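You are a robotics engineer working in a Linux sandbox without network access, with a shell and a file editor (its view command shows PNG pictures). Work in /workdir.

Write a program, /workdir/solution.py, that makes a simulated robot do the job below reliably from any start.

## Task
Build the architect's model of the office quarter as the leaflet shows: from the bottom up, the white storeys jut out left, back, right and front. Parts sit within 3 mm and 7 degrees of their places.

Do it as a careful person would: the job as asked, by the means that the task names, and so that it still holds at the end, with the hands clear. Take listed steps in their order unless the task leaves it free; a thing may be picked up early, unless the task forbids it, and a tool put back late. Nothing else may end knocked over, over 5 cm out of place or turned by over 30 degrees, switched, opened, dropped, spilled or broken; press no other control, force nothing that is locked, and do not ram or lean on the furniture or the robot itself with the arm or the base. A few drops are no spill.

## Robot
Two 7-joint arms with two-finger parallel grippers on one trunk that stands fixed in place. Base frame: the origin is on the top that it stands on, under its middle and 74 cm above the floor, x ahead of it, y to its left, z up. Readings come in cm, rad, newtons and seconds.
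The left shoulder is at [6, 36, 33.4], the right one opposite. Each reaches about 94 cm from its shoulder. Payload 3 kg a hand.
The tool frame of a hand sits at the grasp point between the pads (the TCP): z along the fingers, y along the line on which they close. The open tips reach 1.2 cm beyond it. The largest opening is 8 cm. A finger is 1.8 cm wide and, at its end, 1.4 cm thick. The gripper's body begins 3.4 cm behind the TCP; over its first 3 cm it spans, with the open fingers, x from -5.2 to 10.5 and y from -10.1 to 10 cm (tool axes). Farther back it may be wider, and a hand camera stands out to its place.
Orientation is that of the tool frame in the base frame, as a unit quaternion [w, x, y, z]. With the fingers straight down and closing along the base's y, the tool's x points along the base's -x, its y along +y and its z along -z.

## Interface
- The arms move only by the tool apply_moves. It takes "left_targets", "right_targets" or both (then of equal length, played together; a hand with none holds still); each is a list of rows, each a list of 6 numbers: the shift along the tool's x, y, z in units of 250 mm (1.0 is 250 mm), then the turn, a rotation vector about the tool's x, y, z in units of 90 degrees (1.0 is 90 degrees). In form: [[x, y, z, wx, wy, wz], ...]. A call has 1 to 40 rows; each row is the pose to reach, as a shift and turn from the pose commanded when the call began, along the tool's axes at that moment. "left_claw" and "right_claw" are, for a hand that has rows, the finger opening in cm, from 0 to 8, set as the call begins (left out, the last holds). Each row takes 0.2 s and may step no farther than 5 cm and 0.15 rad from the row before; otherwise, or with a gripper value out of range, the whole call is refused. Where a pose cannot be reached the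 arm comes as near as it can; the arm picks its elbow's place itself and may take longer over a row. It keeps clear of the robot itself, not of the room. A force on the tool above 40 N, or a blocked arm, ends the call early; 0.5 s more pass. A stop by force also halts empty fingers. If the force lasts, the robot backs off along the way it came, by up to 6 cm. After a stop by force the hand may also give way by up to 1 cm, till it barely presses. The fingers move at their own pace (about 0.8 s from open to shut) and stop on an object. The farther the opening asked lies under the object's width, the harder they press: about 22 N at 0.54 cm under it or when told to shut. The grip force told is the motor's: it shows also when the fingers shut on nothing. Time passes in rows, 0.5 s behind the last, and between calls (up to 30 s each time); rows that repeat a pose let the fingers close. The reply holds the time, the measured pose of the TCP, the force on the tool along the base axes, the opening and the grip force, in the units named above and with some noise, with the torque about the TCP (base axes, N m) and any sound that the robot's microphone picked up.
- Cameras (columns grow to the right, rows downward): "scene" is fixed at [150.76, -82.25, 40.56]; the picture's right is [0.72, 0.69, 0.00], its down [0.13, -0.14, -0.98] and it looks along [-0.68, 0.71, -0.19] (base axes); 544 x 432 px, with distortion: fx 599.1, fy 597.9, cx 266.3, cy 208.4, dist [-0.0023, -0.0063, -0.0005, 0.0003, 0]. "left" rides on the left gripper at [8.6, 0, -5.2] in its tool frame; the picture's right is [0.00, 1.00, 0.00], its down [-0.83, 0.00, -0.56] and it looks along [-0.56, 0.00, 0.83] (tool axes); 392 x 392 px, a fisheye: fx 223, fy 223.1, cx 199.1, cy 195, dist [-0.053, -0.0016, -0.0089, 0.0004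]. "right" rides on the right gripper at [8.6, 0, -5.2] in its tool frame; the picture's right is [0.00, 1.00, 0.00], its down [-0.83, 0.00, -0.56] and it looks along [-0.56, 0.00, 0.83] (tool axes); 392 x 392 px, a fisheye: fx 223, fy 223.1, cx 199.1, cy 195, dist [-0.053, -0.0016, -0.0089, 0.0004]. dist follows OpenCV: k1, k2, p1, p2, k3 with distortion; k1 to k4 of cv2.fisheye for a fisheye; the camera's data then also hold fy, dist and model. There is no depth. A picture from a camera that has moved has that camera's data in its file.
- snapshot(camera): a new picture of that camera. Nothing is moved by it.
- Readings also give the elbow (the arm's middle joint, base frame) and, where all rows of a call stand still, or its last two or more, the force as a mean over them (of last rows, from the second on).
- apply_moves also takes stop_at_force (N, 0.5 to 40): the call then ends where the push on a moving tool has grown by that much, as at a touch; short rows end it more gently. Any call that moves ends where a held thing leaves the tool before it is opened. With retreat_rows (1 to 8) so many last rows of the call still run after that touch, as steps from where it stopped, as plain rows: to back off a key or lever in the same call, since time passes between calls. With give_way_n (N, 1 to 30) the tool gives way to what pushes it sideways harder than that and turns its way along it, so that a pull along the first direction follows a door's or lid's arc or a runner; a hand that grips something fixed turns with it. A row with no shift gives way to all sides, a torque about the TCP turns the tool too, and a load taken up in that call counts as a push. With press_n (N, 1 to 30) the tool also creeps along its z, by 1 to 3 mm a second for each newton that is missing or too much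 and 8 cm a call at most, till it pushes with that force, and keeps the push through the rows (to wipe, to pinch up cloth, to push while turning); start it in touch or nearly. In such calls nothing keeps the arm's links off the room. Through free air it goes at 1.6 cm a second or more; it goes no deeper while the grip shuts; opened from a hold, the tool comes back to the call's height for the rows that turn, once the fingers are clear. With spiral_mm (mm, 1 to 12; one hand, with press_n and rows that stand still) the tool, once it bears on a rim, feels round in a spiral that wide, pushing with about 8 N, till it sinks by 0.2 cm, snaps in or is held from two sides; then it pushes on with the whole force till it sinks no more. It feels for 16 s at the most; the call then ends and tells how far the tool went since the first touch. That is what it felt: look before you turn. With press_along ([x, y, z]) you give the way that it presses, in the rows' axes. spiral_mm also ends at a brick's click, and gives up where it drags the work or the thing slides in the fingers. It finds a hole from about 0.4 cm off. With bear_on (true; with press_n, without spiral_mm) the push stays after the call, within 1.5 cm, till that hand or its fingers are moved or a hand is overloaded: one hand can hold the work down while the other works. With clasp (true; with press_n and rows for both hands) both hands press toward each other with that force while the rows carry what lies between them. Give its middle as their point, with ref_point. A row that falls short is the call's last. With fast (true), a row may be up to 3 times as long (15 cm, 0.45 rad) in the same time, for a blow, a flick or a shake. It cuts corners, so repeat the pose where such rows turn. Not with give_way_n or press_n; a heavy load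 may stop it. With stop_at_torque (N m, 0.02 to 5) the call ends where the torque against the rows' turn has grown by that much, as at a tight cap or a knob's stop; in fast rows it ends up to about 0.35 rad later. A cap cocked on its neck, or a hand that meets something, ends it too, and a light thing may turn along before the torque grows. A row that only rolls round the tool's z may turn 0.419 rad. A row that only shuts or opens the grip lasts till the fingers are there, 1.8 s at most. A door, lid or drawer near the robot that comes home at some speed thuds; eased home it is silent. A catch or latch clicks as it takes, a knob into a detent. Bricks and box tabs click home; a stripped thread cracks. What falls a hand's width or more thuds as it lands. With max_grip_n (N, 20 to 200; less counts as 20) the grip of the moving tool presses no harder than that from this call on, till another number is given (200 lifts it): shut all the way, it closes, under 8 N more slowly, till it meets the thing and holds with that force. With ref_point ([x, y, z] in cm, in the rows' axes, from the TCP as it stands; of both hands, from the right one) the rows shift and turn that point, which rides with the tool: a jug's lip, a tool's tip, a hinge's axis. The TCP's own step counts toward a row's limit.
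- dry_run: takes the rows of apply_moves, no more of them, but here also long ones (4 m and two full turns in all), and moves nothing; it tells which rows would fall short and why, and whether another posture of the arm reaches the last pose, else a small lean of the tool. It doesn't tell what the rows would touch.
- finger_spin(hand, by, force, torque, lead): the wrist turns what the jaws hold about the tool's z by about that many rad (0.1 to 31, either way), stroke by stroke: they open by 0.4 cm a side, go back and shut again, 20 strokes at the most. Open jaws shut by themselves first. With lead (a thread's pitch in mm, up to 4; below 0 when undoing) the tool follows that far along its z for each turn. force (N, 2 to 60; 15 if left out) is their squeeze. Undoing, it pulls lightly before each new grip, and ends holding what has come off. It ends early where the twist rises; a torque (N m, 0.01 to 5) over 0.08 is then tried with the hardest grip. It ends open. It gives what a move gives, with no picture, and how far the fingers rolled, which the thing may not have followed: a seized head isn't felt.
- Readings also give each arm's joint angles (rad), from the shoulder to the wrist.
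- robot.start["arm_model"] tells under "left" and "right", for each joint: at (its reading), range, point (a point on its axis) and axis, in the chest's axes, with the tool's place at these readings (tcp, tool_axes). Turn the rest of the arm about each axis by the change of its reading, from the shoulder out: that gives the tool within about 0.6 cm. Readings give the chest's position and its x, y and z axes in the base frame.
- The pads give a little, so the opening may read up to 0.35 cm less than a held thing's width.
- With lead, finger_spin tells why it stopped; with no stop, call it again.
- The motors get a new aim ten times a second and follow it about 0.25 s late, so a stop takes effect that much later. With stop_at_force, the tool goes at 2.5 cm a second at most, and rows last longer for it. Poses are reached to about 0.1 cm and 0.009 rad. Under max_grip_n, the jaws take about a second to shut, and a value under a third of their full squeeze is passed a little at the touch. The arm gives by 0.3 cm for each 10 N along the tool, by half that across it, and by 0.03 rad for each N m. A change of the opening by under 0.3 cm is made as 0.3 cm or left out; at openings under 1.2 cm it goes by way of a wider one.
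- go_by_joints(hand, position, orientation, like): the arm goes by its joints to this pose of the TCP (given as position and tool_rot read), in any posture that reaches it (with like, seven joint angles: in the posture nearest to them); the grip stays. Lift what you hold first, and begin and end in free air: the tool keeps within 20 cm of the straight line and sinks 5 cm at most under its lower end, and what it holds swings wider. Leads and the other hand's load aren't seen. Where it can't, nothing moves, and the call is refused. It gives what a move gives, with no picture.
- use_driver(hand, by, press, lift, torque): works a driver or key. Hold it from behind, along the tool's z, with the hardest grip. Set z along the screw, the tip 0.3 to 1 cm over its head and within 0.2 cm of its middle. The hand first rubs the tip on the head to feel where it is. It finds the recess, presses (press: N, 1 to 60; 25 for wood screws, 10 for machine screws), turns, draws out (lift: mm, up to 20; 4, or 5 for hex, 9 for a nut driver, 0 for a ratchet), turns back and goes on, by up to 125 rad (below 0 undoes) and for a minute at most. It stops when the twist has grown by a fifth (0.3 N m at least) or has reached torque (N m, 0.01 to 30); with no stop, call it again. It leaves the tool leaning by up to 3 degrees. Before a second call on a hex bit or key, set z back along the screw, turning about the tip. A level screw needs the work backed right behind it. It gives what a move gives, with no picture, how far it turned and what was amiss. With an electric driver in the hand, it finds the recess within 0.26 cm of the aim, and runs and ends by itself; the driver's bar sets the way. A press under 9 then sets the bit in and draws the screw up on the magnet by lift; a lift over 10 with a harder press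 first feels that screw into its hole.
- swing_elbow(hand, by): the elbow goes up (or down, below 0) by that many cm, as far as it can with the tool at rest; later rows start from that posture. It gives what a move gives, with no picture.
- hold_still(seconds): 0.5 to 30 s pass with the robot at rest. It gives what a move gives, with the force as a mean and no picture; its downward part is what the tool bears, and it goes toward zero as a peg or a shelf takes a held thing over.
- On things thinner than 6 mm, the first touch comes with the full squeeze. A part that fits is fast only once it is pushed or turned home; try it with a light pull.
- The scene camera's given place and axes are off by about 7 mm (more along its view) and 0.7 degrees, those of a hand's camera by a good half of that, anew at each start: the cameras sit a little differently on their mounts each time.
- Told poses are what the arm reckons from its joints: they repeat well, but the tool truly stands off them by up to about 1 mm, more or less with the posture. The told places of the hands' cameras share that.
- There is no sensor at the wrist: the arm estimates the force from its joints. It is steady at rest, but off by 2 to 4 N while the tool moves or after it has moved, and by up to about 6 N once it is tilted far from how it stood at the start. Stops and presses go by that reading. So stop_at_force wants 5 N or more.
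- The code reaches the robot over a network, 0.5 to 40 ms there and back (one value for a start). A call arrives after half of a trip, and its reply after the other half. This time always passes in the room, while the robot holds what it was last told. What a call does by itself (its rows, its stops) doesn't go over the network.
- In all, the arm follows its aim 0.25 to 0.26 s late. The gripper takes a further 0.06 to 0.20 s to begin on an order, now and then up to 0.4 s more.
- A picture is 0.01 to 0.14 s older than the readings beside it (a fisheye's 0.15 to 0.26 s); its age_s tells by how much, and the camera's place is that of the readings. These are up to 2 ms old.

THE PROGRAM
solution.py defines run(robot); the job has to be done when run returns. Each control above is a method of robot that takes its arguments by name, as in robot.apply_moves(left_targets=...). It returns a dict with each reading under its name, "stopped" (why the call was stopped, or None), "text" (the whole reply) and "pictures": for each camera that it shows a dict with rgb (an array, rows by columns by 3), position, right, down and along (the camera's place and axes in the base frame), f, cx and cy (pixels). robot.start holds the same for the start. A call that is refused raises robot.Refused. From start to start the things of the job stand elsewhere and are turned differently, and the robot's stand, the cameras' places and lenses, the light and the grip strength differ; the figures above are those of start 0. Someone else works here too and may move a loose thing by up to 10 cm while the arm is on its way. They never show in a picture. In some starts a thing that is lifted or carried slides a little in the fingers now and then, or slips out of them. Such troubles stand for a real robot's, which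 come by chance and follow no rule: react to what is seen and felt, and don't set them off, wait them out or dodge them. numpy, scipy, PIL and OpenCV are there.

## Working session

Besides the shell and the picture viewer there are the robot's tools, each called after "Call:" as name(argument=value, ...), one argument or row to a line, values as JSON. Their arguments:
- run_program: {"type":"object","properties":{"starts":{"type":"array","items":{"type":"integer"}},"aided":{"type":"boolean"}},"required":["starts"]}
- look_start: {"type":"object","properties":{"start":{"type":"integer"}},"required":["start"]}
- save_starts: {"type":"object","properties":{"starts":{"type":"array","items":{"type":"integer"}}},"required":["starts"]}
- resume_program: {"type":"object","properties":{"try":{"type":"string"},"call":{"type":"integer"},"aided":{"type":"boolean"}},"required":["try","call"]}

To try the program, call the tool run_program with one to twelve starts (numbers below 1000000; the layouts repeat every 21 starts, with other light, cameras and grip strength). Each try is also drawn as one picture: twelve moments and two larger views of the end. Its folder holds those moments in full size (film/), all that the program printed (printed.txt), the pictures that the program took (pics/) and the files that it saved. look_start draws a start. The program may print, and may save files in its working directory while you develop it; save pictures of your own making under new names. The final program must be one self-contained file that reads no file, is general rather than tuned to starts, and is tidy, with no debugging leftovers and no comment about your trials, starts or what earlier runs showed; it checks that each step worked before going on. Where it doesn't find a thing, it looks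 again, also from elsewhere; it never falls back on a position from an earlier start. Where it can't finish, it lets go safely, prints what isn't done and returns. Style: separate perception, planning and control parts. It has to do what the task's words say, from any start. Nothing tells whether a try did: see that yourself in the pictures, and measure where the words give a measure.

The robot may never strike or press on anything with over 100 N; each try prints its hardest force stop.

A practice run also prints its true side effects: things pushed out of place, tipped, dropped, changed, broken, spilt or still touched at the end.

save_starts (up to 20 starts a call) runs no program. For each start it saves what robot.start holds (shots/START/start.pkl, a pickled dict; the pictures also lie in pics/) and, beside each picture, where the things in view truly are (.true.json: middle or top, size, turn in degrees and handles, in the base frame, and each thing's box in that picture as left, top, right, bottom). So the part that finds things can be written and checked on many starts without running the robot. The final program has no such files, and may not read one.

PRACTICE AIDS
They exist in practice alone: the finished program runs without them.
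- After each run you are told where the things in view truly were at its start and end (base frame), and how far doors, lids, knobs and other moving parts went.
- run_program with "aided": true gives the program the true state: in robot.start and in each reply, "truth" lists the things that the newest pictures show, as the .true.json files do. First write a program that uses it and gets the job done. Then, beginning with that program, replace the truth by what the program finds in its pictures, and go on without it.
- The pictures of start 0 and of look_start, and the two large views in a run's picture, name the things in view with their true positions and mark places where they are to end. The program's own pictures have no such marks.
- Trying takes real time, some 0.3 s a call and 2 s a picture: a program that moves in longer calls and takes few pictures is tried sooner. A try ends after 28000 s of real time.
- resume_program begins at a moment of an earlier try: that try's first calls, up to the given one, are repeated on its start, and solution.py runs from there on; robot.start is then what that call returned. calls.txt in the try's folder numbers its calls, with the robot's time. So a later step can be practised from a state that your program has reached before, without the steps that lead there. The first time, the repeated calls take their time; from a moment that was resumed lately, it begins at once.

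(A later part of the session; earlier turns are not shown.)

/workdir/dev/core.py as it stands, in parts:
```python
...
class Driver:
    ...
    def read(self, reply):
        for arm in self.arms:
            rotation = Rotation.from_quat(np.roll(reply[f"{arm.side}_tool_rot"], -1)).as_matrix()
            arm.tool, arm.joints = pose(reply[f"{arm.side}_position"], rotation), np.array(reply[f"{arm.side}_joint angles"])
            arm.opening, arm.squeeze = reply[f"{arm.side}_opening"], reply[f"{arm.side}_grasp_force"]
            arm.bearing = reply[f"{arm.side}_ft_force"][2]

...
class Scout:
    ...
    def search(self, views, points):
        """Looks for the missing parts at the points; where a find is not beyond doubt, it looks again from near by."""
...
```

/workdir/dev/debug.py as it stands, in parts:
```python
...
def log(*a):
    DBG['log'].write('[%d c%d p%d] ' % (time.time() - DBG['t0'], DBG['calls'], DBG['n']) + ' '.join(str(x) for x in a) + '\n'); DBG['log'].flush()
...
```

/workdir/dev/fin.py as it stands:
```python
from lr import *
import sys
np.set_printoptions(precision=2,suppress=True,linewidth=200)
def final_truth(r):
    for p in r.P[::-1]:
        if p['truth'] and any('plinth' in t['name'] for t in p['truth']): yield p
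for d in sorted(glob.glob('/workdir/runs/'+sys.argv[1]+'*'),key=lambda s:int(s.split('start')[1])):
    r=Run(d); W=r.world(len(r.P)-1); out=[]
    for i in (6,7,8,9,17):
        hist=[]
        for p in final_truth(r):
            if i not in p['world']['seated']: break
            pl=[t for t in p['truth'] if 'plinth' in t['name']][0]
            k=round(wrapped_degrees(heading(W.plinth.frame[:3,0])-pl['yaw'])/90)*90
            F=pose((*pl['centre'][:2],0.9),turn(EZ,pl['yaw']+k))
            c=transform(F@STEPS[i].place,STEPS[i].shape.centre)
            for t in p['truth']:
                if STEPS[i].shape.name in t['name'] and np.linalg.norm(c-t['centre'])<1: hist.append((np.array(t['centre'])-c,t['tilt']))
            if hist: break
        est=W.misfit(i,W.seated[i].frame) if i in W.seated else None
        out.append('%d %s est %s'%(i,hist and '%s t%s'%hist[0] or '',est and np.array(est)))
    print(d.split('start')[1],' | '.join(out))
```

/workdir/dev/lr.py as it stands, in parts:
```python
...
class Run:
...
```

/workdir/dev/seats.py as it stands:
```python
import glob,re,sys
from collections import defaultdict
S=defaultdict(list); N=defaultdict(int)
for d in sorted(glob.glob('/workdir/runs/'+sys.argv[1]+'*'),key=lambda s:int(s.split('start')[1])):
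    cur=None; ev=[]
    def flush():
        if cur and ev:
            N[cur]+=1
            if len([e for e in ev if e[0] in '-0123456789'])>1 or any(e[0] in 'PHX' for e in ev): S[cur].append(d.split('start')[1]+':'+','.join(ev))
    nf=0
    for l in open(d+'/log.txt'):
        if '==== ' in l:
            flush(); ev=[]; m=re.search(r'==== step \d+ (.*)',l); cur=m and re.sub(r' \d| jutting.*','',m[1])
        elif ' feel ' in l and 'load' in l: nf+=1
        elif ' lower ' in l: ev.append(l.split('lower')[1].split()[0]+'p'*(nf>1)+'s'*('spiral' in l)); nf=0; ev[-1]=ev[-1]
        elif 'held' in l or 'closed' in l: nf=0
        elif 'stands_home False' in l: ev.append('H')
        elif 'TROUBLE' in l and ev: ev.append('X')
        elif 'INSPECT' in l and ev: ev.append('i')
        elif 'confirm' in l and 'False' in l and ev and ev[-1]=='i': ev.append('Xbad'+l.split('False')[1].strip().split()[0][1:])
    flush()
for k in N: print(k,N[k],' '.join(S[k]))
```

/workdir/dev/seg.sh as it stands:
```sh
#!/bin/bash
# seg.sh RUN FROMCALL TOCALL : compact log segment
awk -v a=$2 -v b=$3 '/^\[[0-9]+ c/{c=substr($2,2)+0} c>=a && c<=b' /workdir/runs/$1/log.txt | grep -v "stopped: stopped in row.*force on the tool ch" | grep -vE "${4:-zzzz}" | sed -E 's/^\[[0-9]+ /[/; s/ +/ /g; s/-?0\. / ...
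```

```bash
cd /workdir; bash dev/seg.sh 018_start65 539 645 "plinth True|track (solar|dome|foot|wing|round|tree|roof|tower|spire)|confirm (solar|dome|foot|tree)|elbow" 200 | head -70; sed -n 512,516p runs/018_start65/calls.txt; cd dev; cat > t_x.py <<'E'
from lr import *
r=Run('018_start65')
for n in (137,138,139,148,156,160,182,200,226):
    print(n,[(t['name'][-6:],list(np.round(t['centre'],1)),t['tilt']) for t in r.P[n]['truth'] if ('storey' in t['name'] or 'lobby' in t['name']) and t['centre'][0]<50])
E
python3 t_x.py | sed 's/np.float64//g; s/[()]//g'
```

```text
[c539 p147] ==== check_model
[c549 p151] track storey score 0.15 (was 0.51) seen 577 moved [-0.21 0 0.02 -0.24 -0.66 -0.55] truth d [ 1.99 -0.05 -0.32] tilt 11/1.1 dyaw -0.5
[c549 p151] confirm storey jutting right False [0.09 0.65]
[c549 p151] INSPECT storey jutting right
[c558 p154] track storey score 0.11 (was 0.51) seen 418 moved [ 0.03 -0.1 0 0.24 -0.14 -0.63] truth d [ 2.27 -0.14 -0.35] tilt 11/1.0 dyaw -0.5
[c558 p154] confirm storey jutting right False [0.09 0.65]
[c558 p154] ==== step 14 storey jutting front
[c558 p154] PLAN storey cost 1.9 seats True 0.7s
 pick left c1.5 tcp [ 63.36 -16.1 2.43] lean 0 yaw 31 w5.0 o6.8 hold [1.3 0 1.53]
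 drop left c0.4 tcp [46.69 7.21 13.62] lean 0 yaw 1 w5.0 o6.8 hold [1.3 0 1.53]
[c561 p155] track storey score 0.62 (was 0.64) seen 110 moved [-0.08 0 0.01 0.26 -0.25 -0.11] truth d [-0.02 0.01 -0.04] tilt 0/0.4 dyaw 0.1
[c563 p155] feel False left to go [ 0.1 0.05 -0.05] F [0.2 2.3 1. ] 
[c564 p155] closed True 5.0 43.2
[c567 p156] held storey score 0.49 moved(tool) [-0.01 0.03 -0.04] [-0.19 -0.04 -0.11] truth d [0.03 0.05 0.07] tilt 1/0.5 dyaw 0.1
[c567 p156] track storey score 0.05 (was 0.51) seen 108 moved [-0.02 -0.01 -0.01 -0.05 0.02 -1.16] truth d [ 2.13 0.03 -0.37] tilt 11/0.7 dyaw -1.2
[c567 p156] track storey score 0.05 (was 0.51) seen 108 moved [-0.04 -0.05 0 -0.04 0.06 -0.48] truth d [ 2.1 -0.01 -0.36] tilt 11/0.6 dyaw -0.5
[c567 p156] TROUBLE the storey is not seen at its place [45.34 8.54 11.24]
[c567 p156] PLAN storey cost 1.6 seats False 0.0s
 pick left c0.0 tcp [46.71 7.22 15.67] lean 0 yaw 1 w5.0 oNone hold [ 1.18 -0.03 1.55]
 drop left c1.6 tcp [55.59 38.83 2.45] lean 0 yaw -0 w5.0 o6.8 hold [ 1.18 -0.03 1.55]
[c569 p157] held storey score 0.55 moved(tool) [ 0 0 0.] [0.15 0.15 0.07] truth d [-0.02 0.08 0.08] tilt 1/0.2 dyaw -0.3
[c571 p157] feel True left to go [-0.13 -0.02 -0.31] F [0.9 0.7 1.4] load [54.55 38.87 0.9 ] lean 0.4 yaw 0.3
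[c571 p157] relieved () F 1.4
[c574 p158] track storey score 0.60 (was 0.64) seen 110 moved [-0.02 -0.01 0.02 -0.09 -0.15 -0.05] truth d [-0.08 0.07 -0.02] tilt 0/0.5 dyaw 0.2
[c582 p162] ==== check_model
[c592 p166] track storey score 0.15 (was 0.51) seen 584 moved [-0.15 0.11 0.03 -0.11 -0.16 -0.3 ] truth d [ 1.96 0.12 -0.34] tilt 11/0.8 dyaw -0.4
[c592 p166] confirm storey jutting right False [0.06 0.7 ]
[c592 p166] INSPECT storey jutting right
[c601 p169] track storey score 0.12 (was 0.51) seen 414 moved [ 0.1 0.11 -0.01 -0.14 -0.35 -0.28] truth d [ 2.23 0.16 -0.41] tilt 11/1.0 dyaw -0.4
[c601 p169] confirm storey jutting right False [0.06 0.7 ]
[c601 p169] INSPECT storey jutting back
[c610 p172] track storey score 0.15 (was 0.57) seen 248 moved [ 0.05 0.08 0 0.18 -0.24 -0.01] truth d [ 1.66 0.04 -0.15] tilt 11/0.7 dyaw 0.5
[c610 p172] confirm storey jutting back False [0.03 0.56]
[c619 p176] track storey score 0.11 (was 0.51) seen 457 moved [ 0.13 -0.03 0 -0.21 0.29 -2.17] truth d [ 2.26 0.02 -0.39] tilt 11/0.4 dyaw -2.3
[c619 p176] find storey 30.4s
[c619 p176] find storey 16.4s
[c627 p179] look_closer 
 0.64 [54.54 38.86 0.92] lean 0.5 yaw 0.2 truth d [-0.08 0.07 -0.02] tilt 0/0.5 dyaw 0.2 
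 0.48 [43.59 7.13 10.05] lean 10.9 yaw 91.7 truth d [ 0.06 -0.08 -0.02] tilt 11/10.9 dyaw 0.7
[c627 p179] ==== step 13 storey jutting right
[c627 p179] PLAN storey cost 1.8 seats True 1.3s
 pick right c1.3 tcp [43.19 8.42 11.95] lean 11 yaw 92 w5.0 o6.8 hold [1.3 0 1.93]
 drop right c0.6 tcp [45.34 8.5 11.61] lean 0 yaw 91 w5.0 o6.8 hold [1.3 0 1.93]
[c629 p180] track storey score 0.68 (was 0.48) seen 109 moved [-0.03 0.02 0.01 0.2 -0.14 -0.15] truth d [ 0.03 -0.07 -0.01] tilt 11/11.0 dyaw 0.5
[c631 p180] feel False left to go [-0.08 -0.01 0.01] F [-1. -1. -1.9] 
[c632 p180] closed True 4.96 41.2
[c635 p181] held storey score 0.60 moved(tool) [-0.03 0.02 -0.03] [-0.06 0.11 -0.1 ] truth d [0.06 0.03 0.02] tilt 0/0.0 dyaw 0.2
[c635 p181] track storey score 0.17 (was 0.57) seen 110 moved [0 0.02 0 0.02 -0.07 0.91] truth d [ 1.63 0.1 -0.19] tilt 11/0.3 dyaw 1.2
[c635 p181] track storey score 0.20 (was 0.57) seen 110 moved [-0.01 0.08 0 0.02 -0.14 2.06] truth d [ 1.62 0.16 -0.19] tilt 11/0.4 dyaw 2.3
[c637 p181] feel True left to go [-0.01 -0.02 -1.54] F [-1. -1. -2.1] load [45.41 7.19 10.92] lean 0.0 yaw 91.2
[c637 p181] lower 1.24 
[c638 p181] relieved (0.5,) F -1.8
[c639 p182] held storey score 0.62 moved(tool) [ 0 0 -0.] [ 0.02 -0.01 -0.01] truth d [ 0.04 -0.03 0.05] tilt 0/0.0 dyaw 0.2
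[c639 p182] track storey score 0.18 (was 0.57) seen 111 moved [-0.01 0.02 0 0.08 -0.06 1.16] truth d [ 1.61 0.09 -0.18] tilt 11/0.4 dyaw 1.4
[c639 p182] track storey score 0.19 (was 0.57) seen 111 moved [-0.04 0.05 0 0.09 -0.09 1.67] truth d [ 1.59 0.12 -0.19] tilt 11/0.4 dyaw 1.9
[c641 p182] feel True left to go [-0.02 -0.02 -1.53] F [-0.9 -0.8 -0.5] load [45.41 7.19 10.92] lean 0.0 yaw 91.2
[c641 p182] lower 1.23 
[c642 p182] relieved (0.5,) F -2.2
[c642 p182] TROUBLE the storey jutting right would not go home [45.38 7.17 9.68]
[c642 p182] PLAN storey cost 1.4 seats False 0.0s
 pick right c0.0 tcp [45.4 8.46 13.25] lean 0 yaw 91 w5.0 oNone hold [ 1.28 -0.02 1.87]
 drop right c1.4 tcp [ 59.7 -10.6 2.77] lean 0 yaw 30 w5.0 o6.8 hold [ 1.28 -0.02 1.87]
[c644 p183] held storey score 0.58 moved(tool) [0 0 -0.] [ 0.01 -0.01 0.06] truth d [ 0.06 -0.03 0.07] tilt 1/0.1 dyaw 0.5
512 1124.9 s apply_moves
513 1127.0 s apply_moves
514 1132.5 s apply_moves
515 1136.2 s apply_moves
516 1137.3 s apply_moves
137 [' block', [44.7, 7.2, 4.7], 11, 'storey', [44.3, 5.9, 6.9], 11, 'storey', [43.2, 8.5, 11.6], 11, 'storey', [42.5, 7.2, 9.0], 11]
138 [' block', [44.7, 7.2, 4.7], 11, 'storey', [44.3, 5.9, 6.9], 11, 'storey', [43.2, 8.5, 11.6], 11, 'storey', [42.5, 7.2, 9.0], 11]
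139 [' block', [44.7, 7.2, 4.7], 11, 'storey', [44.3, 5.9, 6.9], 11, 'storey', [43.2, 8.5, 11.6], 11, 'storey', [42.5, 7.2, 9.0], 11]
148 [' block', [44.7, 7.2, 4.7], 11, 'storey', [44.3, 5.9, 6.9], 11, 'storey', [43.2, 8.5, 11.6], 11, 'storey', [42.5, 7.2, 9.0], 11]
156 [' block', [44.7, 7.2, 4.7], 11, 'storey', [44.3, 5.9, 6.9], 11, 'storey', [43.2, 8.5, 11.6], 11, 'storey', [42.5, 7.2, 9.0], 11]
160 [' block', [44.7, 7.2, 4.7], 11, 'storey', [44.3, 5.9, 6.9], 11, 'storey', [43.2, 8.5, 11.6], 11, 'storey', [42.5, 7.2, 9.0], 11]
182 [' block', [44.7, 7.2, 4.7], 11, 'storey', [44.3, 5.9, 6.9], 11, 'storey', [42.5, 7.1, 9.0], 11]
200 [' block', [44.8, 7.2, 4.7], 11, 'storey', [44.3, 5.9, 6.9], 11, 'storey', [42.5, 7.1, 9.0], 11]
226 [' block', [44.8, 7.2, 4.7], 11, 'storey', [44.3, 5.9, 6.9], 11, 'storey', [42.6, 7.2, 9.0], 11]
```

```bash
cd /workdir; grep -n "40 N\|over the limit\|limit" runs/018_start69/log.txt | cut -c1-260 | head; grep -n "INSPECT upper wing" runs/018_start69/log.txt | head -2; awk '/==== step 1 upper/{f=1} f{print} /==== step 2 /{if(f)exit}' runs/018_start69/log.txt | grep -v "stopped in row.*force on the tool ch" | sed -E 's/^\[[0-9]+ /[/; s/ +/ /g' | cut -c1-190 | head -50
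```

```text
488:[4247 c450 p122]    stopped: stopped in row 1 (right hand): the force on the tool passed  .. at 40 N (the readings are from after the stop); the commanded pose is now the measured one
118:[1885 c140 p48] INSPECT upper wing floor
[c115 p43] ==== step 1 upper wing floor
[c115 p43] PLAN wing floor cost 2.9 seats True 1.9s
 pick left c1.4 tcp [67.07 50.1 2.66] lean 11 yaw -43 w4.4 o6.2 hold [-0.19 0. 1.71]
 drop left c1.5 tcp [43.1 19.41 6.39] lean 15 yaw -90 w4.4 o6.2 hold [-0.19 0. 1.71]
[c117 p44] track wing floor score 0.55 (was 0.46) seen 75 moved [-0.03 0.01 -0.03 0.42 0.2 -0.06] truth d [0. 0.06 0.06] tilt 11/11.2 dyaw 0.2
[c119 p44] feel False left to go [0.01 0.01 0.02] F [0.3 1.5 1.3] 
[c120 p44] closed True 4.35 30.8
[c123 p45] held wing floor score 0.48 moved(tool) [-0.01 0.03 0.04] [0.04 0.65 0.14] truth d [ 0.1 0. -0.04] tilt 0/0.9 dyaw -0.1
[c123 p45] plinth True 0.62 seen 146 [49.13 12.83 0.92] lean 0.0 yaw 90.1
[c123 p45] track wing floor score 0.21 (was 0.46) seen 33 moved [-0. -0.03 0. 0.07 0.01 0.07] truth d [ 0.1 0. -0.05] tilt 0/0.4 dyaw 0.0
[c123 p45] track wing floor score 0.40 (was 0.46) seen 11 moved [ 1.04 -1.24 0. -0.08 0.04 -3.43] truth d [ 1.15 -1.2 -0.05] tilt 0/0.3 dyaw -3.5
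[c125 p45] feel True left to go [ 0.03 -0. -0.99] F [0.6 1. 2.5] load [44.07 18.47 5.41] lean 0.3 yaw 89.9
[c126 p45] feel True left to go [-0.02 0. -1.37] F [0.6 1. 1.7] load [44.09 18.46 5.39] lean 0.1 yaw 89.9
[c126 p45] lower 0.67 
[c127 p45] relieved (np.float64(0.5271223969599477),) F -1.4
[c128 p46] held wing floor score 0.44 moved(tool) [-0.01 0. -0. ] [-0.03 0.65 -0.05] truth d [0.08 0.06 0.01] tilt 0/0.5 dyaw -0.0
[c128 p46] plinth True 0.56 seen 173 [49.11 12.81 0.92] lean 0.0 yaw 90.1
[c128 p46] track wing floor score 0.05 (was 0.46) seen 39 moved [ 0. -0.01 0. -0. 0. -0.38] truth d [ 1.13 -1.22 -0.04] tilt 0/0.3 dyaw -3.9
[c128 p46] track wing floor score 0.47 (was 0.46) seen 13 moved [ 0.93 -1.15 -0. -0.11 0. 2.9 ] truth far
[c130 p46] feel True left to go [-0.08 0.02 -0.97] F [1.1 1.2 2.1] load [45.09 17.28 5.39] lean 0.3 yaw 89.9
[c131 p46] feel True left to go [ 0.02 0.05 -1.34] F [-0.9 -0.1 2.3] load [45.07 17.23 5.36] lean 0.2 yaw 90.0
[c131 p46] lower 0.64 
[c132 p46] relieved (np.float64(0.5586120069242433),) F 0.5
[c133 p47] held wing floor score 0.45 moved(tool) [ 0. -0. -0.01] [-0. 0.56 0.03] truth d [ 0.11 -0. 0.01] tilt 0/0.8 dyaw -0.1
[c133 p47] plinth True 0.46 seen 175 [49.15 12.8 0.92] lean 0.0 yaw 90.1
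[c133 p47] track wing floor score 0.05 (was 0.46) seen 38 moved [-0. -0.01 0. 0. -0. 0.12] truth far
[c133 p47] track wing floor score 0.34 (was 0.46) seen 16 moved [-0.95 -0.92 0. -0.08 0. 1.86] truth far
[c135 p47] feel True left to go [-0.04 0.06 -0.96] F [-0.2 1.1 1.4] load [44.16 16.33 5.38] lean 0.1 yaw 90.4
[c137 p47] feel True left to go [-0.01 0.25 -0.91] F [0.5 2. 0.1] load [44.05 16.1 4.93] lean 0.1 yaw 89.6
[c137 p47] lower 0.21 spiral
[c137 p47] stands_home True [ 0.07 0.28 -0.21] 0.1
[c137 p47] relieved (0.0,) F 0.1
[c140 p48] plinth True 0.52 seen 299 [49.1 12.84 0.89] lean 0.0 yaw 90.0
[c140 p48] track wing floor score 0.23 (was 0.46) seen 76 moved [-0.01 -0.09 0. 0.02 0.01 2.26] truth d [-0.01 0.15 -0.36] tilt 18/0.1 dyaw 2.9
[c140 p48] confirm upper wing floor True [3.7 1.83]
[c140 p48] INSPECT upper wing floor
[c146 p50] elbow left [-0.31 -0.23 0. 2.4 0. 0.97 -1.88]
[c148 p51] plinth True 0.53 seen 851 [49.09 12.85 0.94] lean 0.1 yaw 90.0
[c148 p51] track wing floor score 0.13 (was 0.46) seen 459 moved [ 0. -0.24 -0. 0.12 0.1 1.18] truth d [-0.01 -0.08 -0.31] tilt 18/0.3 dyaw 4.1
[c148 p51] confirm upper wing floor False [3.7 1.83]
[c148 p51] INSPECT lower wing floor
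[c155 p53] elbow left [-0.32 -0.23 0.01 2.4 0. 0.96 -1.88]
[c157 p54] plinth True 0.50 seen 798 [49.12 12.82 0.95] lean 0.0 yaw 90.1
[c157 p54] track wing floor score 0.10 (was 0.46) seen 309 moved [-0.24 0. -0.01 -0.46 0.12 -1.44] truth d [-0.12 0.42 -2.32] tilt 18/0.4 dyaw 0.8
[c157 p54] confirm lower wing floor False [3.44 1.23]
[c166 p58] plinth True 0.55 seen 1156 [49.07 12.85 0.9 ] lean 0.0 yaw 90.0
[c166 p58] track tree score 0.51 (was 0.57) seen 37 moved [ 0. 0.06 -0. -0.26 0.1 0.87] truth far
[c166 p58] track tree score 0.56 (was 0.51) seen 85 moved [-0.04 0.01 0.01 0.04 -0.28 -0.17] truth far
[c166 p58] track wing floor score 0.10 (was 0.46) seen 269 moved [-0.05 -0.1 0. 0.22 -0.27 0.31] truth d [-0.06 0.06 -0.3 ] tilt 18/0.4 dyaw 3.2
[c166 p58] find wing floor 20.9s 
```

```bash
cd /workdir; python3 dev/seats.py 018_; cd dev; OMP_NUM_THREADS=1 python3 fin.py 018_ | sed 's/ \+/ /g' | cut -c1-260; cd ..; grep -c "straighten" runs/018_*/log.txt | tr '\n' ' '
```

```text
lower wing floor 11 65:0.48p,-0.05p,wing
upper wing floor 12 69:0.67p,0.64p,0.21ps,i,Xbad3.7,wing,wing
solar roof 11 
round hall 11 
dome 11 
footbridge 11 
tree 44 64:1.10,-0.11s 65:1.10,-0.00s 73:1.10,0.00s 75:1.10,-0.05s 76:1.10,-0.04s 77:1.10,-0.36ps,H,-0.26s,i,Xbad0. 77:1.10,0.00ps
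lobby block 11 69:0.53p,0.46p,-0.01s
storey 45 65:1.24,1.23,X 65:1.21,1.24,X 65:1.23,1.26,X 65:1.22,1.22,X 69:0.49p,0.07
roof garden 9 
tower top 9 
spire 9 64:0.90,-0.00
64 6 est [0.07 1.14] | 7 est [0.02 0.87] | 8 [ 0. 0. -0.] t0 est [0.1 1.18] | 9 est [0.05 1.11] | 17 [ 0.1 -0. -0. ] t0 est [0.03 0.59]
65 6 est [0.1 2.38] | 7 est [0.09 3.79] | 8 est [0.16 2.73] | 9 [-0. 0.07 0. ] t0 est [0.06 3.42] | 17 est None
68 6 est None | 7 est None | 8 est None | 9 est None | 17 est None
69 6 [ 0.1 0.1 -0. ] t0 est [0.1 1.38] | 7 est [0.1 1.3] | 8 est [0.07 1.01] | 9 est [0.07 1.14] | 17 [ 0.1 -0. -0. ] t0 est [0.05 0.46]
70 6 est [0.07 2.54] | 7 est [0.12 5.23] | 8 [ 0. 0. -0.] t0 est [0.14 3.77] | 9 est None | 17 est None
73 6 est [0.09 0.31] | 7 est [0.06 0.97] | 8 [-0.04 -0.03 0. ] t0 est [0.09 1.14] | 9 est [0.03 1.23] | 17 [ 0.21 -0.11 0. ] t0 est [0.1 0.46]
75 6 est [0.04 1.58] | 7 est [0.05 1.12] | 8 est [0.04 0.88] | 9 [ 0. 0. -0.] t0 est [0.03 1.63] | 17 [ 0.1 -0.1 -0. ] t0 est [0.13 0.52]
76 6 est [0.05 0.98] | 7 est [0.1 1.15] | 8 est [0.02 0.78] | 9 [ 0.1 0. -0. ] t0 est [0.08 0.9 ] | 17 [ 0. -0. -0.] t0 est [0.11 0.44]
77 6 est [0.03 0.69] | 7 est [0.09 1.22] | 8 [-0.07 0.04 0. ] t0 est [0.05 0.9 ] | 9 est [0.04 0.95] | 17 [-0.01 0.06 -0. ] t0 est [0.06 0.26]
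80 6 est [0.07 0.98] | 7 est [0.04 1.6 ] | 8 est [0.1 0.91] | 9 [ 0. 0. -0.] t0 est [0.12 0.52] | 17 [ 0.1 0.1 -0. ] t0 est [0.08 0.21]
82 6 est [0.05 0.82] | 7 est [0.06 1.06] | 8 [ 0. 0. -0.] t0 est [0.11 0.75] | 9 est [0.03 1.03] | 17 [ 0.1 -0. -0. ] t0 est [0.18 0.11]
83 6 [ 0.08 -0.01 0. ] t0 est [0.04 1.15] | 7 est [0.02 1.34] | 8 est [0.02 1.38] | 9 est [0.07 1.16] | 17 [ 0. 0.04 -0. ] t0 est [0.01 0.38]
runs/018_start64/log.txt:0 runs/018_start65/log.txt:0 runs/018_start68/log.txt:0 runs/018_start69/log.txt:0 runs/018_start70/log.txt:0 runs/018_start73/log.txt:0 runs/018_start75/log.txt:0 runs/018_start76/log.txt:0 runs/018_start77/log.txt:0 runs/018_start80/log.txt:0 runs/018_start82/log.txt:0 runs/018_start83/log.txt:0 
```

```bash
cd /workdir; bash dev/seg.sh 018_start69 444 458 "zzzz" 200; bash dev/seg.sh 018_start69 166 215 "track tree|plinth True|elbow" 170 | head -40; sed -n 447,452p runs/018_start69/calls.txt
```

```text
[c445 p121] plinth True 0.48 seen 156 [49.14 12.92 0.88] lean 0.0 yaw 90.1
[c445 p121] track storey score 0.64 (was 0.62) seen 111 moved [0 -0.02 0 0.31 0.12 0.25] truth d [ 0.1 -0.02 -0.06] tilt 0/0.6 dyaw 0.4
[c445 p121] confirm storey jutting right True [0.09 0.7 ]
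[c445 p121] ==== step 14 storey jutting front
[c445 p121] PLAN storey cost 1.3 seats True 0.7s
 pick right c0.7 tcp [ 49.29 -18.36 2.44] lean 0 yaw 93 w5.0 o6.8 hold [1.3 0 1.53]
 drop right c0.6 tcp [46.96 6.93 13.61] lean 0 yaw 0 w5.0 o6.8 hold [1.3 0 1.53]
[c447 p122] track tower top score 0.32 (was 0.42) seen 31 moved [-0.04 0.04 0 0.11 -0.02 0.44] truth d [0.05 0.03 0.01] tilt 0/0.1 dyaw 0.4
[c447 p122] track roof garden score 0.61 (was 0.59) seen 44 moved [ 0.04 0.02 0 -0.02 0.04 0.39] truth d [ 0.07 0.07 -0.05] tilt 0/0.0 dyaw 0.3
[c447 p122] track storey score 0.71 (was 0.54) seen 111 moved [ 0.02 -0.04 0 0.51 -0.14 -0.13] truth d [ 0.01 0 -0.04] tilt 0/0.5 dyaw 0.1
[c449 p122] feel False left to go [0.05 0.08 0.06] F [0.5 0 0.9] 
[c450 p122] stopped: stopped in row 1 (right hand): the force on the tool passed .. at 40 N (the readings are from after the stop); the commanded pose is now the measured one
[c450 p122] closed True 5.01 31.2
[c453 p123] held storey score 0.50 moved(tool) [0.03 0.04 0.02] [-0.07 0.2 0.28] truth d [ 0.04 0.05 -0.03] tilt 1/0.2 dyaw -0.3
[c453 p123] plinth True 0.52 seen 119 [49.15 12.93 0.88] lean 0.0 yaw 89.9
[c453 p123] track storey score 0.41 (was 0.62) seen 114 moved [ 0 0.04 0 -0.15 -0.29 0.19] truth d [ 0.09 0.04 -0.07] tilt 0/0.5 dyaw 0.4
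[c455 p123] feel True left to go [-0.04 -0.03 -0.34] F [-0.3 -0.4 0.9] load [45.71 7. 12.11] lean 0.3 yaw 0.1
[c455 p123] lower 0.04 
[c455 p123] stands_home True [-0.04 -0.03 -0.04] 0.3
[c455 p123] relieved (0.0,) F 0.9
[c458 p124] plinth True 0.46 seen 150 [49.13 12.93 0.87] lean 0.0 yaw 90.1
[c458 p124] track storey score 0.56 (was 0.54) seen 112 moved [-0.04 0 0 0.09 -0.26 0.02] truth d [ 0.06 0.11 -0.08] tilt 0/0.5 dyaw 0.2
[c458 p124] confirm storey jutting front True [0.08 0.57]
[c458 p124] ==== step 15 roof garden
[c458 p124] PLAN roof garden cost 3.3 seats True 2.1s
 pick right c2.7 tcp [48.93 -5.94 2.43] lean 0 yaw 82 w5.0 o6.1 hold [0 1.2 1.53]
 drop right c0.6 tcp [46.84 6.94 16. ] lean 0 yaw 0 w5.0 o6.8 hold [0 1.2 1.53]
[c166 p58] track wing floor score 0.10 (was 0.46) seen 269 moved [-0.05 -0.1 0 0.22 -0.27 0.31] truth d [-0.06 0.06 -0.3 ] tilt 18/0.4 dyaw 3.2
[c166 p58] find wing floor 20.9s 
 0.36 [44.02 16.32 5.05] lean 17.8 yaw 88.5 truth d [ 0.03 0.01 -0.06] tilt 18/17.8 dyaw -0.5
[c174 p61] look_closer 
 0.47 [44.06 16.32 5.09] lean 17.9 yaw 88.5 truth d [ 0.06 0 -0.03] tilt 18/17.9 dyaw -0.5
[c174 p61] ==== step 1 upper wing floor
[c174 p61] PLAN wing floor cost 2.4 seats True 6.8s
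 pick right c1.7 tcp [44.06 15.91 6.35] lean 18 yaw 89 w4.4 o6.2 hold [0 0 1.33]
 drop right c0.7 tcp [43.07 19.64 6.03] lean 0 yaw 90 w4.4 o6.2 hold [0 0 1.33]
[c176 p62] track wing floor score 0.48 (was 0.47) seen 114 moved [-0.04 -0.05 -0.02 0.19 -0.03 0.07] truth d [ 0.02 -0.06 -0.05] tilt 18/18.1 dyaw -0.4
[c178 p62] feel False left to go [-0.02 0 0.01] F [ 0.1 -0.8 2.2] 
[c179 p62] closed True 4.41 31.1
[c182 p63] held wing floor score 0.60 moved(tool) [-0.02 0.04 -0.01] [0.28 0.26 0.09] truth d [0 0.04 0.04] tilt 1/0.4 dyaw 0.1
[c182 p63] track wing floor score 0.60 (was 0.46) seen 57 moved [-0.04 -0.03 -0.01 0.71 -0.16 -0.29] truth d [ 0.09 0.06 -0.05] tilt 0/0.7 dyaw -0.4
[c184 p63] feel True left to go [ 0.01 -0.08 -0.8 ] F [ 0.7 -0.3 1.8] load [43.08 19.73 5.23] lean 0.3 yaw -90.1
[c185 p63] feel False left to go [ 0.04 0.04 -0.68] F [-3.5 -7.3 16.6] load [43.04 19.71 4.71] lean 0.4 yaw -89.9
[c185 p63] lower -0.02 
[c185 p63] stands_home True [ 0.05 -0.04 0.02] 0.4
[c186 p63] relieved (0.0,) F 6.0
[c189 p64] track wing floor score 0.64 (was 0.47) seen 116 moved [ 0.03 -0.02 -0.01 -0.12 -0.16 0.02] truth d [ 0.07 0.01 -0.09] tilt 0/0.3 dyaw -0.0
[c189 p64] confirm upper wing floor True [0.04 0.26]
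[c189 p64] ==== step 2 solar roof
[c189 p64] PLAN solar roof cost 3.3 seats True 1.8s
 pick left c1.9 tcp [49.04 43.34 2.4 ] lean 0 yaw 95 w4.4 o6.2 hold [0 0 1.48]
 drop left c1.4 tcp [43.1 19.69 8.15] lean 0 yaw -90 w4.4 o6.2 hold [0 0 1.48]
[c193 p65] track solar roof score 0.63 (was 0.56) seen 107 moved [-0.04 0.04 0.01 0.19 -0.02 0.17] truth d [ 0 0.08 -0.02] tilt 0/0.2 dyaw 0.0
[c193 p65] track footbridge score 0.24 (was 0.35) seen 115 moved [ 0.07 -0.01 0 -0.1 0.27 0.16] truth d [ 0.28 0.18 -0.04] tilt 0/10.3 dyaw 0.1
[c195 p65] feel False left to go [ 0.01 -0.02 -0.02] F [0.2 0.2 1.5] 
[c196 p65] closed True 4.35 29.9
[c200 p66] held solar roof score 0.46 moved(tool) [0.02 0.03 0.06] [-0.29 0.26 0.05] truth d [ 0.03 -0.03 0.03] tilt 0/0.5 dyaw -0.2
[c200 p66] track wing floor score 0.44 (was 0.47) seen 61 moved [ 0.03 0.07 -0.02 -0.3 0.15 0.02] truth d [ 0.11 0 -0.05] tilt 0/0.1 dyaw 0.1
[c202 p66] feel True left to go [-0.04 0.03 -0.25] F [1. 1.3 1.3] load [43.16 19.59 6.67] lean 0.2 yaw 89.8
[c202 p66] lower -0.05 
[c202 p66] stands_home True [-0.04 0.03 0.05] 0.2
[c202 p66] relieved (0.0,) F 1.3
[c205 p67] track solar roof score 0.65 (was 0.56) seen 106 moved [ 0.06 0.01 -0.03 -0.26 0.04 0.1 ] truth d [ 0.09 0.04 -0.1 ] tilt 0/0.2 dyaw -0.1
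[c205 p67] confirm solar roof True [0.11 0.25]
[c205 p67] ==== step 3 round hall
[c205 p67] PLAN round hall cost 1.8 seats True 0.3s
 pick left c1.4 tcp [71.05 36.68 2.02] lean 13 yaw -13 w5.0 o6.8 hold [0 0 1.43]
447 1018.1 s snapshot
448 1019.4 s apply_moves
449 1023.1 s apply_moves
450 1024.0 s apply_moves
451 1026.2 s apply_moves
452 1031.7 s apply_moves
```

```bash
cd /workdir; cat > /tmp/s.py <<'E'
import glob,re
from collections import defaultdict
import numpy as np
S=defaultdict(list)
for f in glob.glob('/workdir/runs/01[578]_*/log.txt'):
    if 'start65' in f or 'start69' in f or 'start49' in f: continue
    L=open(f).read().split('\n'); mode=''
    for a,b in zip(L,L[1:]):
        if '====' in a or 'INSPECT' in a: mode='insp' if 'INSPECT' in a else 'check' if 'check_model' in a else 'step'
        m=re.search(r'track (.*) score (\S+) \(was (\S+)\) seen (\d+)',a)
        if m and 'confirm' in b: S[m[1],mode].append((float(m[2]),int(m[4]),f[18:29]))
for k in sorted(S):
    v=sorted(S[k]); print(k,len(v),'median %.2f'%v[len(v)//2][0],v[:4])
E
python3 /tmp/s.py | cut -c1-200
```

```text
('dome', 'check') 48 median 0.65 [(0.51, 122, 'start73/log'), (0.52, 123, 'start31/log'), (0.54, 127, 'start80/log'), (0.58, 123, 'start57/log')]
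('dome', 'step') 32 median 0.65 [(0.53, 38, 'start73/log'), (0.57, 38, 'start31/log'), (0.58, 38, 'start60/log'), (0.59, 37, 'start58/log')]
('footbridge', 'check') 48 median 0.43 [(0.35, 121, 'start31/log'), (0.35, 147, 'start80/log'), (0.37, 116, 'start80/log'), (0.38, 111, 'start29/log')]
('footbridge', 'step') 32 median 0.61 [(0.5, 59, 'start80/log'), (0.52, 62, 'start64/log'), (0.53, 57, 'start73/log'), (0.53, 67, 'start50/log')]
('lobby block', 'step') 32 median 0.54 [(0.3, 90, 'start50/log'), (0.34, 88, 'start64/log'), (0.4, 89, 'start35/log'), (0.4, 89, 'start60/log')]
('roof garden', 'step') 31 median 0.64 [(0.46, 59, 'start50/log'), (0.51, 59, 'start64/log'), (0.54, 59, 'start35/log'), (0.56, 58, 'start38/log')]
('round hall', 'step') 32 median 0.42 [(0.32, 64, 'start35/log'), (0.34, 64, 'start27/log'), (0.36, 64, 'start45/log'), (0.36, 64, 'start64/log')]
('solar roof', 'check') 49 median 0.48 [(0.41, 358, 'start31/log'), (0.42, 348, 'start73/log'), (0.42, 354, 'start57/log'), (0.43, 336, 'start50/log')]
('solar roof', 'step') 32 median 0.58 [(0.39, 107, 'start36/log'), (0.41, 93, 'start50/log'), (0.43, 107, 'start57/log'), (0.47, 106, 'start73/log')]
('spire', 'check') 20 median 0.41 [(0.31, 96, 'start80/log'), (0.31, 97, 'start83/log'), (0.32, 96, 'start38/log'), (0.33, 150, 'start31/log')]
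('spire', 'insp') 13 median 0.36 [(0.15, 158, 'start36/log'), (0.17, 159, 'start36/log'), (0.29, 161, 'start42/log'), (0.32, 98, 'start58/log')]
('spire', 'step') 31 median 0.37 [(0.28, 50, 'start37/log'), (0.28, 51, 'start58/log'), (0.29, 46, 'start76/log'), (0.3, 49, 'start31/log')]
('storey', 'check') 1 median 0.49 [(0.49, 492, 'start75/log')]
('storey', 'step') 125 median 0.57 [(0.39, 111, 'start31/log'), (0.39, 112, 'start31/log'), (0.4, 111, 'start83/log'), (0.43, 111, 'start64/log')]
('tower top', 'check') 1 median 0.34 [(0.34, 198, 'start35/log')]
('tower top', 'insp') 1 median 0.33 [(0.33, 157, 'start36/log')]
('tower top', 'step') 31 median 0.50 [(0.35, 59, 'start83/log'), (0.4, 59, 'start60/log'), (0.43, 58, 'start25/log'), (0.43, 58, 'start64/log')]
('tree', 'check') 144 median 0.52 [(0.43, 72, 'start80/log'), (0.44, 74, 'start35/log'), (0.44, 79, 'start31/log'), (0.44, 82, 'start80/log')]
('tree', 'insp') 60 median 0.50 [(0.01, 85, 'start77/log'), (0.03, 87, 'start51/log'), (0.04, 106, 'start56/log'), (0.05, 105, 'start28/log')]
('tree', 'step') 140 median 0.52 [(0.02, 29, 'start77/log'), (0.03, 30, 'start51/log'), (0.04, 34, 'start56/log'), (0.39, 29, 'start42/log')]
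('wing floor', 'insp') 2 median 0.40 [(0.23, 453, 'start29/log'), (0.4, 288, 'start29/log')]
('wing floor', 'step') 65 median 0.57 [(0.46, 76, 'start29/log'), (0.47, 105, 'start25/log'), (0.47, 114, 'start57/log'), (0.48, 109, 'start58/log')]
```

```bash
cd /workdir; sed -n 222,262p src/3_perception.py; grep -n "\.rgb\|raw_tones\|edge_field" src/*.py dev/fake.py dev/data.py dev/vis.py | cut -c1-150; cat dev/t_held.py | head -40; cat dev/edit.py
```

```text
def match_edges(shape, frame, view, solids, reach):
    """Looks across each visible edge of the shape, up to reach pixels, for the picture's edge."""
    points, tangents, across, paints, weights = edge_samples(shape, transform(inverse(frame), view.eye))
    points = transform(frame, points)
    seen = view.sees(points, solids) if len(points) else np.zeros(0, bool)
    if seen.sum() < 3:
        return None
    points, paints, weights = points[seen], paints[seen], weights[seen]
    tangents, across = tangents[seen] @ frame[:3, :3].T, across[seen] @ frame[:3, :3].T
    pixels = view.project(points)
    jacobian = (view.project(points[:, None] + 0.01 * np.eye(3)) - pixels[:, None]) / 0.01
    run = unit(np.einsum("nk,nkp->np", tangents, jacobian))
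    normal = run[:, ::-1] * [1, -1]
    gradients = np.einsum("nkp,np->nk", jacobian, normal)
    widths = np.einsum("nfk,nk->nf", across, gradients)
    known = paints != UNKNOWN_PAINT

    steps = np.arange(-reach - 2, reach + 3)
    line = pixels[:, None] + steps[:, None] * normal[:, None]
    profile = sum(view.sample(view.rgb, line + shift * run[:, None]) for shift in (-1.0, 0.0, 1.0)) / 3
    slope = np.linalg.norm(profile[:, 2:] - profile[:, :-2], axis=2)
    contrast = slope / (0.03 * profile[:, 1:-1].sum(2) + 5)
    before, here, after = slope[:, :-2], slope[:, 1:-1], slope[:, 2:]
    clarity = (contrast ** 2 / (contrast ** 2 + 1))[:, 1:-1] * ((here >= before) & (here > after))
    tones = view.tones(line)
    for face in range(2):
        beside = np.where((widths[:, face] > 0)[:, None, None], tones[:, 4:], tones[:, :-4])
        beyond = np.where((widths[:, face] > 0)[:, None, None], tones[:, :-4], tones[:, 4:])
        inner, outer = (paint_match(side, paints[:, face, None]) for side in (beside, beyond))
        agreement = (0.15 + 0.85 * np.sqrt(inner)) * np.clip(1 + inner - outer, 0.3, 1)
        clarity = clarity * np.where(known[:, face, None], agreement, 1) ** (1 / known.sum(1))[:, None]
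    best = np.argmax(clarity * np.exp(-0.5 * (steps[2:-2] / (0.6 * reach)) ** 2), axis=1)
    rows = np.arange(len(best))
    before, here, after = before[rows, best], here[rows, best], after[rows, best]
    offsets = steps[2:-2][best] + np.clip(0.5 * (after - before) / (2 * here - before - after + 1e-6), -0.5, 0.5)
    return Matches(points, gradients, offsets, clarity[rows, best], weights)


def twist_rows(matches, centre):
    return np.c_[matches.gradients, np.cross(matches.points - centre, matches.gradients)]

src/3_perception.py:54:        tones = [view.sample(view.raw_tones, view.project(spots)[None])[0][view.sees(spots)] for view in views]
src/3_perception.py:65:        self.rgb = cv2.GaussianBlur(picture["rgb"].astype(np.float32), (0, 0), 0.6)
src/3_perception.py:66:        self.raw_tones = colour_tones(cv2.GaussianBlur(self.rgb, (0, 0), 0.5))
src/3_perception.py:76:            pixels = self.raw_tones[40:250, 60:330].reshape(-1, 3)
src/3_perception.py:97:        size = np.array(self.rgb.shape[1::-1]) - 1
src/3_perception.py:120:        return self.sample(self.raw_tones, pixels) - self.camera.white
src/3_perception.py:123:    def edge_field(self):
src/3_perception.py:125:        dx, dy = (cv2.Sobel(self.rgb, -1, *order, ksize=1) for order in ((1, 0), (0, 1)))
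src/3_perception.py:127:        square = (xx + yy) / (0.03 * self.rgb.sum(2) + 5) ** 2
src/3_perception.py:133:        clarity, cosine, sine = self.edge_field
src/3_perception.py:140:            self.paint_maps[paint] = (255 * np.sqrt(paint_match(self.raw_tones - self.camera.white, paint))).astype(np.uint8)
src/3_perception.py:145:        weights = np.ones(self.rgb.shape[:2], np.float32)
src/3_perception.py:156:        clarity, cosine, sine = self.edge_field
src/3_perception.py:241:    profile = sum(view.sample(view.rgb, line + shift * run[:, None]) for shift in (-1.0, 0.0, 1.0)) / 3
src/3_perception.py:380:        height, width = view.rgb.shape[:2]
from lr import *
import sys
from multiprocessing import Pool
def one(d):
    r=Run(d); out=[]
    for n,p in enumerate(r.P):
        q=p['arms'][p['side']]
        if not q['load'] or not set(p['caller'])&{'sight_seat','put_down','stands_home'} and p['caller'][-1]!='hand_over': continue
        shape=SH[q['load'][0]]; expected=q['tool']@inverse(q['load'][1]); view=r.view(n); solids=r.world(n).solids()
        T=[t for t in p['truth'] or [] if shape.name in t['name']]
        c=transform(expected,shape.centre); t=min(T,key=lambda t:np.linalg.norm(c-t['centre']),default=None)
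        if t is None or np.linalg.norm(c-t['centre'])>3: continue
        axes=view.tool[:3,:3]; tilt=4 if shape.is_peg else 1.5
        best=fit(shape,expected,[view],solids,belief((0.15,0.05,0.08),(tilt,tilt+1,tilt),axes),(5,3,2,2))
        loose=belief((0.4,0.06,0.4),(tilt,12,tilt),axes)
        res=[best]
        for slips in ([*itertools.product([0],(0,0.4,0.8),(0,-12,12)),(-0.6,0,0),(0.6,0,0)],itertools.product((0,-0.8,0.8,-1.6,1.6),(0,0.7),(0,-25,25,-50,50))):
            if len(res)==2 and best.score>0.3: res.append(best); break
            starts=[twisted(expected,np.r_[a*axes[:,0]-dr*EZ,np.radians(s)*axes[:,1]],view.tool[:3,3]) for a,dr,s in slips]
            res.append(max((fit(shape,s,[view],solids,loose,(7,4,3,2,2)) for s in starts),key=lambda x:x.score))
        err=lambda f:(np.linalg.norm(transform(f,shape.centre)-t['centre']),abs(degrees_between(f[:3,2],EZ)-t['tilt']))
        sight=degrees_between(view.eye-transform(expected,shape.centre),expected[:3,2])
        out.append(dict(run=d[-11:],n=n,shape=shape.name,caller=p['caller'][-1],first='take' in r.P[n-1]['caller'],sight=sight,w=q['load'][2],exp=err(expected),score=[x.score for x in res],err=[err(x.frame) for x in res],seen=[x.seen for x in res],
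             move=[twist_between(expected,x.frame,shape.centre) for x in res],axes=axes))
    return out
if __name__=='__main__':
    O=sum(Pool(2).map(one,sorted(glob.glob('/workdir/runs/01[125]_*')),1),[]); pickle.dump(O,open('/tmp/held.pkl','wb')); print(len(O))
K='/workdir/src/2_kit.py'; P='/workdir/src/4_planning.py'; J='/workdir/src/6_job.py'; V='/workdir/src/3_perception.py'; C='/workdir/src/5_control.py'; G='/workdir/src/1_geometry.py'; D='/workdir/dev/debug.py'
def sub(p,old,new,n=1):
    s=open(p).read(); assert s.count(old)>=1,(p,old); open(p,'w').write(s.replace(old,new) if n==0 else s.replace(old,new,n))
def between(p,a,b,new):
    s=open(p).read(); i=s.index(a); j=s.index(b,i) if b else len(s); open(p,'w').write(s[:i]+new+s[j:])
```

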